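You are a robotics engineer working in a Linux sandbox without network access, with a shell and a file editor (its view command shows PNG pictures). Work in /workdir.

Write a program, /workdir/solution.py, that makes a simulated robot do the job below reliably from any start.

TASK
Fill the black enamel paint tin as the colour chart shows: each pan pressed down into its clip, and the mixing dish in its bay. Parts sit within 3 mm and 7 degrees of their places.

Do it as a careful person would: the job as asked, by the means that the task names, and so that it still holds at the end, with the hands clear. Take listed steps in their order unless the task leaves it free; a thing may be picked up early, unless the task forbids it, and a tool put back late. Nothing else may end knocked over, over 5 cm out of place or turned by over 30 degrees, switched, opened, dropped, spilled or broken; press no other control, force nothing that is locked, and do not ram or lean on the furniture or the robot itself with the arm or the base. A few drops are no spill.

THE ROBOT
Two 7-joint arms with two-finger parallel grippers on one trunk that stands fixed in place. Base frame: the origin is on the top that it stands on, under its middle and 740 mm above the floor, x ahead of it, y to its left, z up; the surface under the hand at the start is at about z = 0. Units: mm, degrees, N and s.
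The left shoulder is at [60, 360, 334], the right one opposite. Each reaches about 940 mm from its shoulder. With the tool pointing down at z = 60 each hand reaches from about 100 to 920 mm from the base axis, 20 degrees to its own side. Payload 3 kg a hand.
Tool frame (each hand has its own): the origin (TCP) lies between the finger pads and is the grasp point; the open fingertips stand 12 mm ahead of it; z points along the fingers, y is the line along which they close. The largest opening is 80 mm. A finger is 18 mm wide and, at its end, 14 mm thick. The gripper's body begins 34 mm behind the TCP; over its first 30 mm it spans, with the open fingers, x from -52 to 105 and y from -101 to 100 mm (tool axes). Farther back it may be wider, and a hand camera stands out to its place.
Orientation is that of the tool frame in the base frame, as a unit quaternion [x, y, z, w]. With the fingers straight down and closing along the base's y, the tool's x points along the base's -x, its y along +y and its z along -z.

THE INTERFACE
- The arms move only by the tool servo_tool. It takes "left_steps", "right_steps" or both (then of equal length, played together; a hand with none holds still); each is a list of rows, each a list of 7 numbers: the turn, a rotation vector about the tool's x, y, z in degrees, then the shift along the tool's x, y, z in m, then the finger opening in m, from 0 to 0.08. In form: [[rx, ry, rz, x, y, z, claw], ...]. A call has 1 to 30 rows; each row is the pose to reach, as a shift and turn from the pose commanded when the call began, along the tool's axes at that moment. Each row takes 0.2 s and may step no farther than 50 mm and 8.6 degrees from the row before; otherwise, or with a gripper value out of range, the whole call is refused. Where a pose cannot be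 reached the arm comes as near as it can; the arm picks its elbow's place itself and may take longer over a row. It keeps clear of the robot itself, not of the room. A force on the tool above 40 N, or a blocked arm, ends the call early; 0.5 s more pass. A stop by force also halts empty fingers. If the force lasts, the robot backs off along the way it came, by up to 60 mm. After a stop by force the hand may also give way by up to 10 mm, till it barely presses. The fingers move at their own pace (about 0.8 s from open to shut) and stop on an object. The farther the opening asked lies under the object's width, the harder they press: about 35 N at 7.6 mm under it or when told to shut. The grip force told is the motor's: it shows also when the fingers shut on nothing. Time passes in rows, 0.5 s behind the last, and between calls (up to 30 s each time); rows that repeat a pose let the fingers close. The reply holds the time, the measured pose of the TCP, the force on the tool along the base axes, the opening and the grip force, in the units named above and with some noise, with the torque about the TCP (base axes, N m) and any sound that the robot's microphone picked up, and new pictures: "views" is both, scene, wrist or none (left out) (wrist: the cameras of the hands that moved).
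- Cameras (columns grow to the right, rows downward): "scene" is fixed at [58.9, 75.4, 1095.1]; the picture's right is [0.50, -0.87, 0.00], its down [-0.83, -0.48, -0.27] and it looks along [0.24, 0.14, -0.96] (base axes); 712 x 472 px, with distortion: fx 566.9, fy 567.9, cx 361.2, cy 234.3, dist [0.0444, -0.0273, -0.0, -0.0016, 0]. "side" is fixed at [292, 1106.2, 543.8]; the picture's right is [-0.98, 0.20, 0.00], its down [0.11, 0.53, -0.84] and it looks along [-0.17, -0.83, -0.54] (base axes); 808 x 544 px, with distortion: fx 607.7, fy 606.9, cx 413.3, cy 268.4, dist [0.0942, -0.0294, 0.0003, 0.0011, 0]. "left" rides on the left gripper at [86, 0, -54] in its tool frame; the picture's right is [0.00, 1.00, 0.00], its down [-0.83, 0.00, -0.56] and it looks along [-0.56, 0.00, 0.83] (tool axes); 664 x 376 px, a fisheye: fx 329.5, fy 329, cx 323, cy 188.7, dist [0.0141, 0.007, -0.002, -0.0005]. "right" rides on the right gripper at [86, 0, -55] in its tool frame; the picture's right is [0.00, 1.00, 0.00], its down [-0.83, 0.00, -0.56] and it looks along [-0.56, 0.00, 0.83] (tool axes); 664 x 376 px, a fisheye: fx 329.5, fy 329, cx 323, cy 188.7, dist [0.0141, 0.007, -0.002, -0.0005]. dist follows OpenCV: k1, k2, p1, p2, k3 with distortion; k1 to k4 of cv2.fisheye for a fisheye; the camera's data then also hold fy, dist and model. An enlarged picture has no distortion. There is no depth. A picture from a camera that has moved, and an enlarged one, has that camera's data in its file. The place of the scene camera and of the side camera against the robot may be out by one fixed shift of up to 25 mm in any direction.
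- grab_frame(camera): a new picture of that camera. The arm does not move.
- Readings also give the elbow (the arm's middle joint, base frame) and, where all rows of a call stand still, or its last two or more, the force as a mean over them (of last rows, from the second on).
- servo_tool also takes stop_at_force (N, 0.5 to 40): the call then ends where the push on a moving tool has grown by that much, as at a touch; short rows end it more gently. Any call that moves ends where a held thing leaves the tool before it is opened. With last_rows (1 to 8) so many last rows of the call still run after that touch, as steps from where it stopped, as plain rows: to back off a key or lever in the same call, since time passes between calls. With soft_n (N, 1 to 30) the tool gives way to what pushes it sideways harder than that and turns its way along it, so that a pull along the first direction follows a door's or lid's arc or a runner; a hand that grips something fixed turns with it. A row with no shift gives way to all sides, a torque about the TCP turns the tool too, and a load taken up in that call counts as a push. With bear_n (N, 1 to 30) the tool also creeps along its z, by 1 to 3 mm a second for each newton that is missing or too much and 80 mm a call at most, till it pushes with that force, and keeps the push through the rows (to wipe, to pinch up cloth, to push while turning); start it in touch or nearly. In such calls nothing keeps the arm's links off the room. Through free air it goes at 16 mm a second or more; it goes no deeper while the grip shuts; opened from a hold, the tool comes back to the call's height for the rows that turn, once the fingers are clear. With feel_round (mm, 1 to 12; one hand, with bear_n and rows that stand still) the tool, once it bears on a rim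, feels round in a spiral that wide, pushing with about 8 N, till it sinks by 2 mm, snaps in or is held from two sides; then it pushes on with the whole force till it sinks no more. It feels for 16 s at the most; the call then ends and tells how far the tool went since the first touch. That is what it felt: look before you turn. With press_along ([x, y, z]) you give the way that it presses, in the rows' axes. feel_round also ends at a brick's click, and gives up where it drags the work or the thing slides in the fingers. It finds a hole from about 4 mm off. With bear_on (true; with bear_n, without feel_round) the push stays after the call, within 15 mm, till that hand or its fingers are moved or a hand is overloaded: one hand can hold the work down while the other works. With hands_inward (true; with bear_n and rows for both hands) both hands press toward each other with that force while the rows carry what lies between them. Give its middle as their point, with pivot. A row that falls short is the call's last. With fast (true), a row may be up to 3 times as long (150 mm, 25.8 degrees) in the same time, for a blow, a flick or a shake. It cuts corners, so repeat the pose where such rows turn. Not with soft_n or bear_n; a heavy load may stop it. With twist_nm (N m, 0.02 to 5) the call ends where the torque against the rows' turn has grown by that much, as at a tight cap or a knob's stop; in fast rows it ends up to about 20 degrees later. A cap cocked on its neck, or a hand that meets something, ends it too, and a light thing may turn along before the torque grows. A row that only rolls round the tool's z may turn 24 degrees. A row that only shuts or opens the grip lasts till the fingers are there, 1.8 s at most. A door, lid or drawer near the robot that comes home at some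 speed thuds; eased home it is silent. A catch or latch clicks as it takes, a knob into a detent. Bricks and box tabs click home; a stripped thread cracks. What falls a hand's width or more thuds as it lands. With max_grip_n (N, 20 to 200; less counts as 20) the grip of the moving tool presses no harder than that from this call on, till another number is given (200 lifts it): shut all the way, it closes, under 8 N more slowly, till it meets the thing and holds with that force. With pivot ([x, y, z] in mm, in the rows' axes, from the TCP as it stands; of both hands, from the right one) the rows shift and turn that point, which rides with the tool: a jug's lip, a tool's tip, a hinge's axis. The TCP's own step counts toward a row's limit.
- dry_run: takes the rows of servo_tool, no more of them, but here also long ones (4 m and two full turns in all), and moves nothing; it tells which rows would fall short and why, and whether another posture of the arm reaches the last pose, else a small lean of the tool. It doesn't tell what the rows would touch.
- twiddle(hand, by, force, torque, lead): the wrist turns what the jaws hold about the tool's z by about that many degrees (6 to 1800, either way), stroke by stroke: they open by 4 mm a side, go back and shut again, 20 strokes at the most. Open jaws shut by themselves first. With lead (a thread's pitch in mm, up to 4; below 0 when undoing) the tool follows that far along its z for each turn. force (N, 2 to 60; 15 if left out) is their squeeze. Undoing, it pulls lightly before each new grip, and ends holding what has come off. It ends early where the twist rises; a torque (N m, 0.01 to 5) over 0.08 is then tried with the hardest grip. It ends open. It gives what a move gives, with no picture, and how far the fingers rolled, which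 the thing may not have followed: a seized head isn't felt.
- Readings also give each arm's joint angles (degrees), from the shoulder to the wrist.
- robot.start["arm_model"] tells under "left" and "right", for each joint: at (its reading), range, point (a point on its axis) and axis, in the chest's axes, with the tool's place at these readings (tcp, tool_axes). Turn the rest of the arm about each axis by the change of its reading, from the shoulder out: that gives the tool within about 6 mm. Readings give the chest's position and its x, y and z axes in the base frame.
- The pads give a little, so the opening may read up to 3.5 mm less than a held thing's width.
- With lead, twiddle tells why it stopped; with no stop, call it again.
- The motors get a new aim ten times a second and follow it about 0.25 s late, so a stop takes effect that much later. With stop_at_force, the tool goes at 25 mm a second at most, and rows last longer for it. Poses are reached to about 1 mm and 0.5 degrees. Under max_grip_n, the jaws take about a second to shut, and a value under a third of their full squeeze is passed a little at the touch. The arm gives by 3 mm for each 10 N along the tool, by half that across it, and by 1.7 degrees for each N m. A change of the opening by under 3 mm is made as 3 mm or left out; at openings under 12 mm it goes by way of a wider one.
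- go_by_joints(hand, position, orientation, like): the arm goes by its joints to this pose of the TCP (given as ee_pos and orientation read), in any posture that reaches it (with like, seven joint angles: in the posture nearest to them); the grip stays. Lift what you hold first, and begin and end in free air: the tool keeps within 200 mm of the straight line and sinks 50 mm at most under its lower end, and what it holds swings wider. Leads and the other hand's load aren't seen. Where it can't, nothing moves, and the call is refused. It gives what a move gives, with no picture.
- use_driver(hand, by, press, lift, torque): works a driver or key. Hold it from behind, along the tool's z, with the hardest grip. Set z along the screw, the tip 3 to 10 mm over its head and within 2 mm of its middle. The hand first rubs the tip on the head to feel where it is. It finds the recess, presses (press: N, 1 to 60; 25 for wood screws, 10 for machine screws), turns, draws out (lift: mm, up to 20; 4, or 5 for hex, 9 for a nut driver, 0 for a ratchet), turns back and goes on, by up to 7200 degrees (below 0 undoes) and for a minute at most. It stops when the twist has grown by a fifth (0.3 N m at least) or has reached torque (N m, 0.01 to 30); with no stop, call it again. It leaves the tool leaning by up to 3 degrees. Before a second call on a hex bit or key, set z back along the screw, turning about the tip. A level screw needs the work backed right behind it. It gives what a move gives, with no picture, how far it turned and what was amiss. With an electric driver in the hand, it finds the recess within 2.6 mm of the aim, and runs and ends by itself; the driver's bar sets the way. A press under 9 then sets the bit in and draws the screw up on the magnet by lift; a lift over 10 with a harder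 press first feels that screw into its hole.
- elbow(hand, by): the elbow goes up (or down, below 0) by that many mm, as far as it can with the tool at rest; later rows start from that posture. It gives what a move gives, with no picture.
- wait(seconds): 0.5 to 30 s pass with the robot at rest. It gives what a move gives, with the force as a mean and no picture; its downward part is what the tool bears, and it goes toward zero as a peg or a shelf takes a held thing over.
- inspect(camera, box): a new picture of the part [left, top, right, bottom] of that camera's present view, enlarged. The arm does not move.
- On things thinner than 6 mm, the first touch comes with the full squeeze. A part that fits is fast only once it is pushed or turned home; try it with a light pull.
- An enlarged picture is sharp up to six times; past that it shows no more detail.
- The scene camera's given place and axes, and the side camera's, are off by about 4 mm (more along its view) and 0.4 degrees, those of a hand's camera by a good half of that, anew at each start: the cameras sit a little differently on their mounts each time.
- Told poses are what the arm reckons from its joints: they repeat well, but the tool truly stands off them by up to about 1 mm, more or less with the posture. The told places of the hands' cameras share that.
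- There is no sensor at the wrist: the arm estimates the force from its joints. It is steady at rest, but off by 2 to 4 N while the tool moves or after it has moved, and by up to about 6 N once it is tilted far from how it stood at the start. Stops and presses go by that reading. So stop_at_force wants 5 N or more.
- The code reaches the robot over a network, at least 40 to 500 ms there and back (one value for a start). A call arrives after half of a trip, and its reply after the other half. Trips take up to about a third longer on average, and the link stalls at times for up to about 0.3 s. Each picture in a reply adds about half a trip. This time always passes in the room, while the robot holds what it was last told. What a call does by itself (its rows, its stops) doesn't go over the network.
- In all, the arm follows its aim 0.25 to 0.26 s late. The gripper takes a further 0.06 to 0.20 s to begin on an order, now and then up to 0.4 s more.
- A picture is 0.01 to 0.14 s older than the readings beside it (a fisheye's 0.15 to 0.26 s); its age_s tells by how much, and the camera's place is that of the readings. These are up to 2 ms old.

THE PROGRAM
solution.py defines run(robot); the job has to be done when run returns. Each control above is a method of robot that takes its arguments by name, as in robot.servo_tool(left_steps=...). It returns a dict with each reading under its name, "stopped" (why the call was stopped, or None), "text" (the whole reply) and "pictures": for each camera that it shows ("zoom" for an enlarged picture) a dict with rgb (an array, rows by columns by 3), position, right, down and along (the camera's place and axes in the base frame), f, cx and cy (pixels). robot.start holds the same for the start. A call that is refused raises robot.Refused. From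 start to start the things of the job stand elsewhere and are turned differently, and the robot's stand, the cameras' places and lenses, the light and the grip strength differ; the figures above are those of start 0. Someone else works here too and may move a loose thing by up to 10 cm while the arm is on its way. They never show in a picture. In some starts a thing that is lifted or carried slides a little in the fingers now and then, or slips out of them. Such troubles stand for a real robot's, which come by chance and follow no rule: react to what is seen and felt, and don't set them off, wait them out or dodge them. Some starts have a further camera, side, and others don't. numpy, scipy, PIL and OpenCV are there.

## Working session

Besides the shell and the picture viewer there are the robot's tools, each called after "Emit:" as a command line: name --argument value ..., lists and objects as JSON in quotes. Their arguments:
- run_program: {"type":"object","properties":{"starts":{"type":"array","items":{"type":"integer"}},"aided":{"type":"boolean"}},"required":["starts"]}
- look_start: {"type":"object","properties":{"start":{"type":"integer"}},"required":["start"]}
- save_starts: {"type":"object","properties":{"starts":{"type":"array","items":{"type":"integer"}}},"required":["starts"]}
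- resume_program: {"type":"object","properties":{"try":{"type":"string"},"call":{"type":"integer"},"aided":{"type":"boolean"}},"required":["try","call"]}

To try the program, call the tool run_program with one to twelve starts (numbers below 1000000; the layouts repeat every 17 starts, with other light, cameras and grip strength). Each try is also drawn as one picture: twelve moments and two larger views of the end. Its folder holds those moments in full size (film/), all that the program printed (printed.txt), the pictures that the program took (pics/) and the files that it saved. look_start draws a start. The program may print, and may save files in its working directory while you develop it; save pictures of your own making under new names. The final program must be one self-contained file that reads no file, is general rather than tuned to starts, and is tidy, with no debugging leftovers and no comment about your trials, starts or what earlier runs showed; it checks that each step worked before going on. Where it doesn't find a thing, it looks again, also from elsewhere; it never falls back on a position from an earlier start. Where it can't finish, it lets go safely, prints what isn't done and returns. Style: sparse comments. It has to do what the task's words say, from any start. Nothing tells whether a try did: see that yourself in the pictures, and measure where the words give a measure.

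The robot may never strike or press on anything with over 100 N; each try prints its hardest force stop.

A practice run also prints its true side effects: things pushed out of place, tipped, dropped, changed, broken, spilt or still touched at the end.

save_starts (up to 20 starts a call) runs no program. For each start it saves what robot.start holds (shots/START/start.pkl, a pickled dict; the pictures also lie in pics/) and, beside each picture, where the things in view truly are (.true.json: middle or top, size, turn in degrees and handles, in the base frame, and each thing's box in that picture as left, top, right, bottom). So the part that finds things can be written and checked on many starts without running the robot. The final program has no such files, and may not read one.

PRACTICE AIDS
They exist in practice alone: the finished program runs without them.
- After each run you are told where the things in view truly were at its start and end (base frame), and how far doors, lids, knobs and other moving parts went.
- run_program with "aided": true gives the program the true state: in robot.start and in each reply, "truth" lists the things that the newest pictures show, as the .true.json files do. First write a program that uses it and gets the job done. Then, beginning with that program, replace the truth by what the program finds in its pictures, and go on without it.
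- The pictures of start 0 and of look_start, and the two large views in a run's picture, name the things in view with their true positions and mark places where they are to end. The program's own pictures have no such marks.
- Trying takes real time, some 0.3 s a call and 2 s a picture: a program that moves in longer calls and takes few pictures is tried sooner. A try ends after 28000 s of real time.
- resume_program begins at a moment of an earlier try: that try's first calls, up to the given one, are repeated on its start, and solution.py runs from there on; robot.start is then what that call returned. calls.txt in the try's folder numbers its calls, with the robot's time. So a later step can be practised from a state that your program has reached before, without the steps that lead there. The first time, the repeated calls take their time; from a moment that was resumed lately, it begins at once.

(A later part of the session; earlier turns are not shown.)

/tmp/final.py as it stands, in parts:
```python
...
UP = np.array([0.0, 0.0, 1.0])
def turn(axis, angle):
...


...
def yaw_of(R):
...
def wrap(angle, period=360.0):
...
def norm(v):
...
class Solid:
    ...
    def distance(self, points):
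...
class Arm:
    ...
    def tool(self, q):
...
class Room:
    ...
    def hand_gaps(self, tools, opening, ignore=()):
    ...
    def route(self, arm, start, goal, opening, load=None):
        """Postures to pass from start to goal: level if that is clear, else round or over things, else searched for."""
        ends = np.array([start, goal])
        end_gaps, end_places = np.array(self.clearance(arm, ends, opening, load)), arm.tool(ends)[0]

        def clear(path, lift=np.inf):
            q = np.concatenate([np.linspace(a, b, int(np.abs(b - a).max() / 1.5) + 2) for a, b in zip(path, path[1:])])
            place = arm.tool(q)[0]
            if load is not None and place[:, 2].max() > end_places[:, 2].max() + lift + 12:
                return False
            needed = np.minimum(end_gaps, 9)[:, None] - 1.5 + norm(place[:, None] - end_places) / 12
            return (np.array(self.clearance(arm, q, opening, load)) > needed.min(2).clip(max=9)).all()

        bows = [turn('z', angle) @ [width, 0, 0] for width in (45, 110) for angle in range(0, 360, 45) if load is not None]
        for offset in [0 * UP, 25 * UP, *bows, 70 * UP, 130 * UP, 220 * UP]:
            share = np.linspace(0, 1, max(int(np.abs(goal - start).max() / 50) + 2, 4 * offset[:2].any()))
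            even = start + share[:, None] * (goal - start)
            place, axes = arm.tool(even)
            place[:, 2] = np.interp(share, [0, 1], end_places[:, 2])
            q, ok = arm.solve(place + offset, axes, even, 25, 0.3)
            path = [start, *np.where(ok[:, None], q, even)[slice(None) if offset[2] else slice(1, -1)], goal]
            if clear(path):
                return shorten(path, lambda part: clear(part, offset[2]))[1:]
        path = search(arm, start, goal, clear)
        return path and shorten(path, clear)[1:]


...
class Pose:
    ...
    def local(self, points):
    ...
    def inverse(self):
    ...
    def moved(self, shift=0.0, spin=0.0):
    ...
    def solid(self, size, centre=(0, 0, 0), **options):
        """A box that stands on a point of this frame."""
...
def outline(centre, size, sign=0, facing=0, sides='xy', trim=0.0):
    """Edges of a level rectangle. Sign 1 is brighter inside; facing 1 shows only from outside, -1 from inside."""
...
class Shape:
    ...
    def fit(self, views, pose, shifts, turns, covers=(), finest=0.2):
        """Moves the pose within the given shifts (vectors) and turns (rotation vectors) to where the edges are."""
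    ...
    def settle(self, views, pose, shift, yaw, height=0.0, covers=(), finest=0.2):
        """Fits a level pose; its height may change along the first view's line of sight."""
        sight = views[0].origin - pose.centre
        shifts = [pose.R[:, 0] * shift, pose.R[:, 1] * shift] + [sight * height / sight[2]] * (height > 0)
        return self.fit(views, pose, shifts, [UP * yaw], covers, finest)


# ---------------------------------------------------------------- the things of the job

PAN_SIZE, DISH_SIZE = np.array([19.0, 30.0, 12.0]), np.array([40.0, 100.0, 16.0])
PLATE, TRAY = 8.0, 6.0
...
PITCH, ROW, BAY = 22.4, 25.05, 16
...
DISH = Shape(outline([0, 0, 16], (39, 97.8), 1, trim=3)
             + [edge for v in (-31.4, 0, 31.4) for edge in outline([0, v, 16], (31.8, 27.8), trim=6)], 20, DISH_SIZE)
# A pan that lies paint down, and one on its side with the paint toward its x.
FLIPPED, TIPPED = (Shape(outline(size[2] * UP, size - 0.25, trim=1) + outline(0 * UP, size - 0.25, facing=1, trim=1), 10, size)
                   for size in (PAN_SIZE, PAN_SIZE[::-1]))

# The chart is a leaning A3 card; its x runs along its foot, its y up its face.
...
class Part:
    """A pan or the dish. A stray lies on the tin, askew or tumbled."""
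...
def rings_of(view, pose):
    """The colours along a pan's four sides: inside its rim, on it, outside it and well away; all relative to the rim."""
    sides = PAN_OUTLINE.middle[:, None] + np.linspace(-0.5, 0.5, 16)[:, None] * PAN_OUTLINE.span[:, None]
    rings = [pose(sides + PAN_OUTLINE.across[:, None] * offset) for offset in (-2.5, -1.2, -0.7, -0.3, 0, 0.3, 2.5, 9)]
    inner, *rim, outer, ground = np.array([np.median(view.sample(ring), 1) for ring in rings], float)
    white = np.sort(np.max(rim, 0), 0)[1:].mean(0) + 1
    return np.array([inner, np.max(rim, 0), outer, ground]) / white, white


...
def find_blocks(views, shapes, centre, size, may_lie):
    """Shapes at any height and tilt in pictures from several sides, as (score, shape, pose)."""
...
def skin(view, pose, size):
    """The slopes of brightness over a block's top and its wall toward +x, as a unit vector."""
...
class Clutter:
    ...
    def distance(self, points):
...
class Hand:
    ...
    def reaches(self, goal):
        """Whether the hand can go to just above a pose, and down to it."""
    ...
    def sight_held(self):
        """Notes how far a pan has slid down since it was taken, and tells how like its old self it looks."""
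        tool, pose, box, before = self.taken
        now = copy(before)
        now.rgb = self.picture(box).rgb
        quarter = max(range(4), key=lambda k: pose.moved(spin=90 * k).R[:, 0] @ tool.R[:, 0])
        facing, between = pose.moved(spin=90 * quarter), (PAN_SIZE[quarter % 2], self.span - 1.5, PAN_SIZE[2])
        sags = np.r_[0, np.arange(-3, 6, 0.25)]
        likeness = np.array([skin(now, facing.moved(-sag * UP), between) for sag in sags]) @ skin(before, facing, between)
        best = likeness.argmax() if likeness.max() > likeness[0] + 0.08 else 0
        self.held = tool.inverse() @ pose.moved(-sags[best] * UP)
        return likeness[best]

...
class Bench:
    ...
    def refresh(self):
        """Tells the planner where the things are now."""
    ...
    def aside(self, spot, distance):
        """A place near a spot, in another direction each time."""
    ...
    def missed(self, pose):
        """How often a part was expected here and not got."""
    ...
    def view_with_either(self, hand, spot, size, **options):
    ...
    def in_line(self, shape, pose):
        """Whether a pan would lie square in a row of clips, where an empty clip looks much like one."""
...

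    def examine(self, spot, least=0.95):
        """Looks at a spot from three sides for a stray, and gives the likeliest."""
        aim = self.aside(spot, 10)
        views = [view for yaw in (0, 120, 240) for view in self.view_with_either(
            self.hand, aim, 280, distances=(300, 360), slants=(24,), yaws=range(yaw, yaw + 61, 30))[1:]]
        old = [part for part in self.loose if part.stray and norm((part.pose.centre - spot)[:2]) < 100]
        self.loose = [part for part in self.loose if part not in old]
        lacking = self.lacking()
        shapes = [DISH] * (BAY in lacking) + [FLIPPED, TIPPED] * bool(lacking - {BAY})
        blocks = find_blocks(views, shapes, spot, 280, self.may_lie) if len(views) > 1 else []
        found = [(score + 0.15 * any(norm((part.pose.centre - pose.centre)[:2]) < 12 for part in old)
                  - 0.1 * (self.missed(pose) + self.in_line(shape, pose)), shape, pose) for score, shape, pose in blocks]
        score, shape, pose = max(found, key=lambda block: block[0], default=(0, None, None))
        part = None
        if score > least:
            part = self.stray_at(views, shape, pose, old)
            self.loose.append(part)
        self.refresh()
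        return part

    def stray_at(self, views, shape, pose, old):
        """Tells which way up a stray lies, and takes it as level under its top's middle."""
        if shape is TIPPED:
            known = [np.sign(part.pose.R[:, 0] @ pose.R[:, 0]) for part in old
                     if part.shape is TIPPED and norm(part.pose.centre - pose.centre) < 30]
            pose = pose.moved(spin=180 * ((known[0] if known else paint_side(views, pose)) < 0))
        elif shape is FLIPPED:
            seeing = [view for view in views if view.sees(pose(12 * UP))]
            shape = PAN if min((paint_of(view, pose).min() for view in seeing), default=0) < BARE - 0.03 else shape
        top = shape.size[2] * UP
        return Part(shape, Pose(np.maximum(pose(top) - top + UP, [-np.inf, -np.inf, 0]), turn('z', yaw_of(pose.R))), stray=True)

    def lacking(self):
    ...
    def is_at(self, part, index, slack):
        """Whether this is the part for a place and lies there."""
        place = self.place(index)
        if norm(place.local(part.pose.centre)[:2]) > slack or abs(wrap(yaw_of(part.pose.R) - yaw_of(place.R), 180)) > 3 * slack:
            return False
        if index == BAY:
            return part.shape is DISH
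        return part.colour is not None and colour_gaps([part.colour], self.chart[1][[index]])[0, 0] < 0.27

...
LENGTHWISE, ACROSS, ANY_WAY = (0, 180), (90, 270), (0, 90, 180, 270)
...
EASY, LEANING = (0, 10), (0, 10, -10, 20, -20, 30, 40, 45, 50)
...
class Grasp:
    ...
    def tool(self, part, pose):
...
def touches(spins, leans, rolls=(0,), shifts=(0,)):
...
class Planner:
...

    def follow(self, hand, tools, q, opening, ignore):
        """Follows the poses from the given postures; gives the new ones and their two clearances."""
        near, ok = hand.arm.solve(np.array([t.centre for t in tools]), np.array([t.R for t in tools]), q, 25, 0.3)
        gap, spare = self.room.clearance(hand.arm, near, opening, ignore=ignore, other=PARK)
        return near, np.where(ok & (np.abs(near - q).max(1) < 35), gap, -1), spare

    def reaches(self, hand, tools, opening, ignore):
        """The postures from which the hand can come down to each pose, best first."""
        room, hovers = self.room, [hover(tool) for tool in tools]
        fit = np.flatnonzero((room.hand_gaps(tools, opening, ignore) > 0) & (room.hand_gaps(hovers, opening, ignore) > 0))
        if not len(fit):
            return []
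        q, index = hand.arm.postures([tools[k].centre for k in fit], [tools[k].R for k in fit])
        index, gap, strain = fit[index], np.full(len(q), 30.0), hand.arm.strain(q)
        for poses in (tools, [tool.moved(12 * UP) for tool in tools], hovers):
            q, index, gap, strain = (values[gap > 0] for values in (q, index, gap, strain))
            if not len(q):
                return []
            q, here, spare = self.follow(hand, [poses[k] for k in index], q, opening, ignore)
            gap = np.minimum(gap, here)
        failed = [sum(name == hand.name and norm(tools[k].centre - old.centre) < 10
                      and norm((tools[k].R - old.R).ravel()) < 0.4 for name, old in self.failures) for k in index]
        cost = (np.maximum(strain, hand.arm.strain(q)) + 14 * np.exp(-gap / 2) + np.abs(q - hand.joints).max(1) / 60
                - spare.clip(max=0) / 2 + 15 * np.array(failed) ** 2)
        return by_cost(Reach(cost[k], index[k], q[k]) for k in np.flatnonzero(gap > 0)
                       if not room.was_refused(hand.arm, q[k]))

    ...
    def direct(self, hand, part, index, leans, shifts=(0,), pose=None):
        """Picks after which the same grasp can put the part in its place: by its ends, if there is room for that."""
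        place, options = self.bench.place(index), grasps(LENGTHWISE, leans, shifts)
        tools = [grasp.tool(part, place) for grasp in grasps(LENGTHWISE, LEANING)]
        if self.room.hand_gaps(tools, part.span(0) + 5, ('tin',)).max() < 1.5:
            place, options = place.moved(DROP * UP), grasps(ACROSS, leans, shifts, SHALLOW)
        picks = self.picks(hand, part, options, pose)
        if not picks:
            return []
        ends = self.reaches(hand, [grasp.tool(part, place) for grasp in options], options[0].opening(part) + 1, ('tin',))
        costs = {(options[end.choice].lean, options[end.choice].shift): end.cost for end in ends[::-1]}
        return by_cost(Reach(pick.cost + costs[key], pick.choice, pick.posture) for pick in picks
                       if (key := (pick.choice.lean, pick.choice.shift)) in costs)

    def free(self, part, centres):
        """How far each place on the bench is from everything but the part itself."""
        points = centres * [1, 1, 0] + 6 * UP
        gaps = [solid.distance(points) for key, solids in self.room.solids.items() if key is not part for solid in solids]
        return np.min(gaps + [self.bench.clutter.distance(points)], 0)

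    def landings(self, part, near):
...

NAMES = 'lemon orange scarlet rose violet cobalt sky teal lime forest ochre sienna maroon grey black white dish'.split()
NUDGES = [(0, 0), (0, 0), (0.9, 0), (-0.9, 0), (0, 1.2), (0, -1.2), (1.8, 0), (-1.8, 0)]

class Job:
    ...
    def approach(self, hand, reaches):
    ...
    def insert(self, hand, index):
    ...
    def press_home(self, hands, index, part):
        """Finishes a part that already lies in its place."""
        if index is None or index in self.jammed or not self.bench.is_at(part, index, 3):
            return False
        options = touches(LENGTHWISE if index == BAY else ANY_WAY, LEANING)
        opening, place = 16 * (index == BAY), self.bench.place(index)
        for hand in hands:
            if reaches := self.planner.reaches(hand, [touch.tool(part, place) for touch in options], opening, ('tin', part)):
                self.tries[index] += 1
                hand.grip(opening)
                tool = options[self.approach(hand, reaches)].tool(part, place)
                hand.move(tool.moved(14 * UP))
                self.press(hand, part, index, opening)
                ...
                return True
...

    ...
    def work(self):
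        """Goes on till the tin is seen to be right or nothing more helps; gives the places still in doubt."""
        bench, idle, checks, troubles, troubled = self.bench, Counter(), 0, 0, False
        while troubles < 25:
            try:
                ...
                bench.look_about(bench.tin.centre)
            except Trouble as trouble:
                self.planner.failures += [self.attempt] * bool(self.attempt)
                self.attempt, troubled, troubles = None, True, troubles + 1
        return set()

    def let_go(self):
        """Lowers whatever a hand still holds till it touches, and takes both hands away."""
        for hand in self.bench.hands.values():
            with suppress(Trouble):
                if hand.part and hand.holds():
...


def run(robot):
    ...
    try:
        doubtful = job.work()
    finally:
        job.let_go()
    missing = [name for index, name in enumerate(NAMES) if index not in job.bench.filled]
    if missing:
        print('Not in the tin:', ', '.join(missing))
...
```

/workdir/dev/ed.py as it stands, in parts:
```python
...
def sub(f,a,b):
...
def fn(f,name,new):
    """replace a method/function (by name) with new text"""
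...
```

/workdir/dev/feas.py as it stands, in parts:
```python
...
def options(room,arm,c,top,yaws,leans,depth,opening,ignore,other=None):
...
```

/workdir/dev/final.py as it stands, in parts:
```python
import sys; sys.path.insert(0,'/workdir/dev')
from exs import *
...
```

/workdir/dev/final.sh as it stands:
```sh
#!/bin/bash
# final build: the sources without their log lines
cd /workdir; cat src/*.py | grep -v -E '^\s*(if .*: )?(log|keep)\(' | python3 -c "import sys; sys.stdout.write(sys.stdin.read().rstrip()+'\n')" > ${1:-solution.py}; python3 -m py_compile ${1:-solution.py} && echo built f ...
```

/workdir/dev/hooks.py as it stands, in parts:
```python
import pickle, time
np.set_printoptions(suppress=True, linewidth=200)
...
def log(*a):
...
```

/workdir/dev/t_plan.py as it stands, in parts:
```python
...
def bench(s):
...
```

```bash
cd /workdir && cp -r src /tmp/src_025 && cat > /tmp/e.py <<'E'
import sys; sys.path.insert(0,'/workdir/dev')
from ed import *
sub('20_room.py','''        bows = [turn('z', angle) @ [width, 0, 0] for width in (45, 110) for angle in range(0, 360, 45) if load is not None]
        for offset in [0 * UP, 25 * UP, *bows, 70 * UP, 130 * UP, 220 * UP]:
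''','''        bows = [turn('z', angle) @ [width, 0, 0] for width in (45, 110) for angle in range(0, 360, 45)]
        for offset in [0 * UP, 25 * UP, *(bows if load is not None else ()), 70 * UP, 130 * UP, 220 * UP]:
''')
sub('40_things.py','''# A pan that lies paint down, and one on its side with the paint toward its x.
FLIPPED, TIPPED = (Shape(outline(size[2] * UP, size - 0.25, trim=1) + outline(0 * UP, size - 0.25, facing=1, trim=1), 10, size)
                   for size in (PAN_SIZE, PAN_SIZE[::-1]))
''','''# A pan that lies paint down, and one on its side with the paint toward its x.
FLIPPED, TIPPED = block(PAN_SIZE), block(PAN_SIZE[::-1])
''')
sub('35_shape.py','''        return self.fit(views, pose, shifts, [UP * yaw], covers, finest)
''','''        return self.fit(views, pose, shifts, [UP * yaw], covers, finest)


def block(size):
    return Shape(outline(size[2] * UP, size - 0.25, trim=1) + outline(0 * UP, size - 0.25, facing=1, trim=1), 10, size)
''')
sub('40_things.py','''"""The colours along a pan's four sides: inside its rim, on it, outside it and well away; all relative to the rim."""''',
'''"""The colours along a pan's sides, relative to its rim: inside the rim, on it, outside it and well away."""''')
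sub('60_hand.py','''        likeness = np.array([skin(now, facing.moved(-sag * UP), between) for sag in sags]) @ skin(before, facing, between)
''','''        old = skin(before, facing, between)
        likeness = np.array([skin(now, facing.moved(-sag * UP), between) @ old for sag in sags])
''')
fn('70_bench.py','examine','''    def examine(self, spot, least=0.95):
        """Looks at a spot from three sides for a stray, and gives the likeliest."""
        aim = self.aside(spot, 10)
        views = [view for yaw in (0, 120, 240) for view in self.view_with_either(
            self.hand, aim, 280, distances=(300, 360), slants=(24,), yaws=range(yaw, yaw + 61, 30))[1:]]
        old = [part for part in self.loose if part.stray and norm((part.pose.centre - spot)[:2]) < 100]
        self.loose = [part for part in self.loose if part not in old]
        lacking = self.lacking()
        shapes = [DISH] * (BAY in lacking) + [FLIPPED, TIPPED] * bool(lacking - {BAY})
        best = None
        for score, shape, pose in find_blocks(views, shapes, spot, 280, self.may_lie) if len(views) > 1 else ():
            score += 0.15 * any(norm((part.pose.centre - pose.centre)[:2]) < 12 for part in old)
            score -= 0.1 * (self.missed(pose) + self.in_line(shape, pose))
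            if score > 0.75: log('block', round(score, 2), shape.size[0], pose.centre.round())
            if score > least:
                least, best = score, self.stray_at(views, shape, pose, old)
        log('examine', len(views), spot.round(), best and (round(float(least), 2), int(best.size[0]), best.pose.centre.round()))
        self.loose += [best] if best else []
        self.refresh()
        return best
''')
sub('70_bench.py','''        top = shape.size[2] * UP
        return Part(shape, Pose(np.maximum(pose(top) - top + UP, [-np.inf, -np.inf, 0]), turn('z', yaw_of(pose.R))), stray=True)
''','''        centre = pose(shape.size[2] * UP) - shape.size[2] * UP
        centre[2] = max(centre[2] + 1, 0)
        return Part(shape, Pose(centre, turn('z', yaw_of(pose.R))), stray=True)
''')
sub('70_bench.py','''        place = self.place(index)
        if norm(place.local(part.pose.centre)[:2]) > slack or abs(wrap(yaw_of(part.pose.R) - yaw_of(place.R), 180)) > 3 * slack:
''','''        off = self.place(index).inverse() @ part.pose
        if norm(off.centre[:2]) > slack or abs(wrap(yaw_of(off.R), 180)) > 3 * slack:
''')
sub('80_plan.py','''        fit = np.flatnonzero((room.hand_gaps(tools, opening, ignore) > 0) & (room.hand_gaps(hovers, opening, ignore) > 0))
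''','''        fit = np.flatnonzero(np.minimum(*(room.hand_gaps(poses, opening, ignore) for poses in (tools, hovers))) > 0)
''')
sub('80_plan.py','''        failed = [sum(name == hand.name and norm(tools[k].centre - old.centre) < 10
                      and norm((tools[k].R - old.R).ravel()) < 0.4 for name, old in self.failures) for k in index]
''','''        failed = [self.failed(hand, tools[k]) for k in index]
''')
sub('80_plan.py','''    def follow(self''','''    def failed(self, hand, tool):
        """How often the hand has failed at this place; failures in other attitudes count less."""
        return sum(1 if norm((tool.R - old.R).ravel()) < 0.4 else 0.4 for name, old in self.failures
                   if name == hand.name and norm(tool.centre - old.centre) < 10)

    def follow(self''')
sub('80_plan.py','''        ends = self.reaches(hand, [grasp.tool(part, place) for grasp in options], options[0].opening(part) + 1, ('tin',))
''','''        tools = [grasp.tool(part, place) for grasp in options]
        ends = self.reaches(hand, tools, options[0].opening(part) + 1, ('tin',))
''')
sub('80_plan.py','''        gaps = [solid.distance(points) for key, solids in self.room.solids.items() if key is not part for solid in solids]
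        return np.min(gaps + [self.bench.clutter.distance(points)], 0)
''','''        others = [solid for key, solids in self.room.solids.items() if key is not part for solid in solids]
        return np.min([thing.distance(points) for thing in (*others, self.bench.clutter)], 0)
''')
sub('90_job.py','''        options = touches(LENGTHWISE if index == BAY else ANY_WAY, LEANING)
        opening, place = 16 * (index == BAY), self.bench.place(index)
        for hand in hands:
            if reaches := self.planner.reaches(hand, [touch.tool(part, place) for touch in options], opening, ('tin', part)):
''','''        opening, place = 16 * (index == BAY), self.bench.place(index)
        tools = [touch.tool(part, place) for touch in touches(LENGTHWISE if index == BAY else ANY_WAY, LEANING)]
        for hand in hands:
            if reaches := self.planner.reaches(hand, tools, opening, ('tin', part)):
''')
sub('90_job.py','''tool = options[self.approach(hand, reaches)].tool(part, place)''','''tool = tools[self.approach(hand, reaches)]''')
sub('90_job.py','''NAMES = 'lemon orange scarlet rose violet cobalt sky teal lime forest ochre sienna maroon grey black white dish'.split()
''','''NAMES = [f'pan {k + 1} of the {row} row' for row in ('upper', 'lower') for k in range(8)] + ['the dish']
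''')
sub('90_job.py','''while troubles < 25:''','''while troubles < 30:''')
sub('90_job.py','''            except Trouble as trouble:
                log('TROUBLE', trouble)
''','''            except Exception as trouble:
                log('TROUBLE', trouble, '' if isinstance(trouble, Trouble) else 'CRASH ' + traceback.format_exc())
                print(f'A step failed ({trouble}); looking again.')
''')
sub('90_job.py','''        return set()

''','''        return bench.filled

''')
sub('90_job.py','''    try:
        doubtful = job.work()
    finally:
        job.let_go()
''','''    doubtful = job.work()
    job.let_go()
''')
E
python3 /tmp/e.py; sed -i 's/^import pickle, time/import pickle, time, traceback/' dev/hooks.py; dev/final.sh /tmp/final.py; awk 'length>120{print NR": "length": "$0}' /tmp/final.py; grep -n "def block\|block(" src/*.py | head; dev/build.sh dev/main_res.py
```

```text
built final
src/10_body.py:57:    def blocks(self, eye, points):
src/35_shape.py:124:def block(size):
src/40_things.py:25:FLIPPED, TIPPED = block(PAN_SIZE), block(PAN_SIZE[::-1])
built
```

```bash
cd /workdir && sed -i 's/with suppress(Trouble):/with suppress(Trouble, hand.robot.Refused):/' src/90_job.py && dev/build.sh dev/main_res.py
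```

```text
built
```

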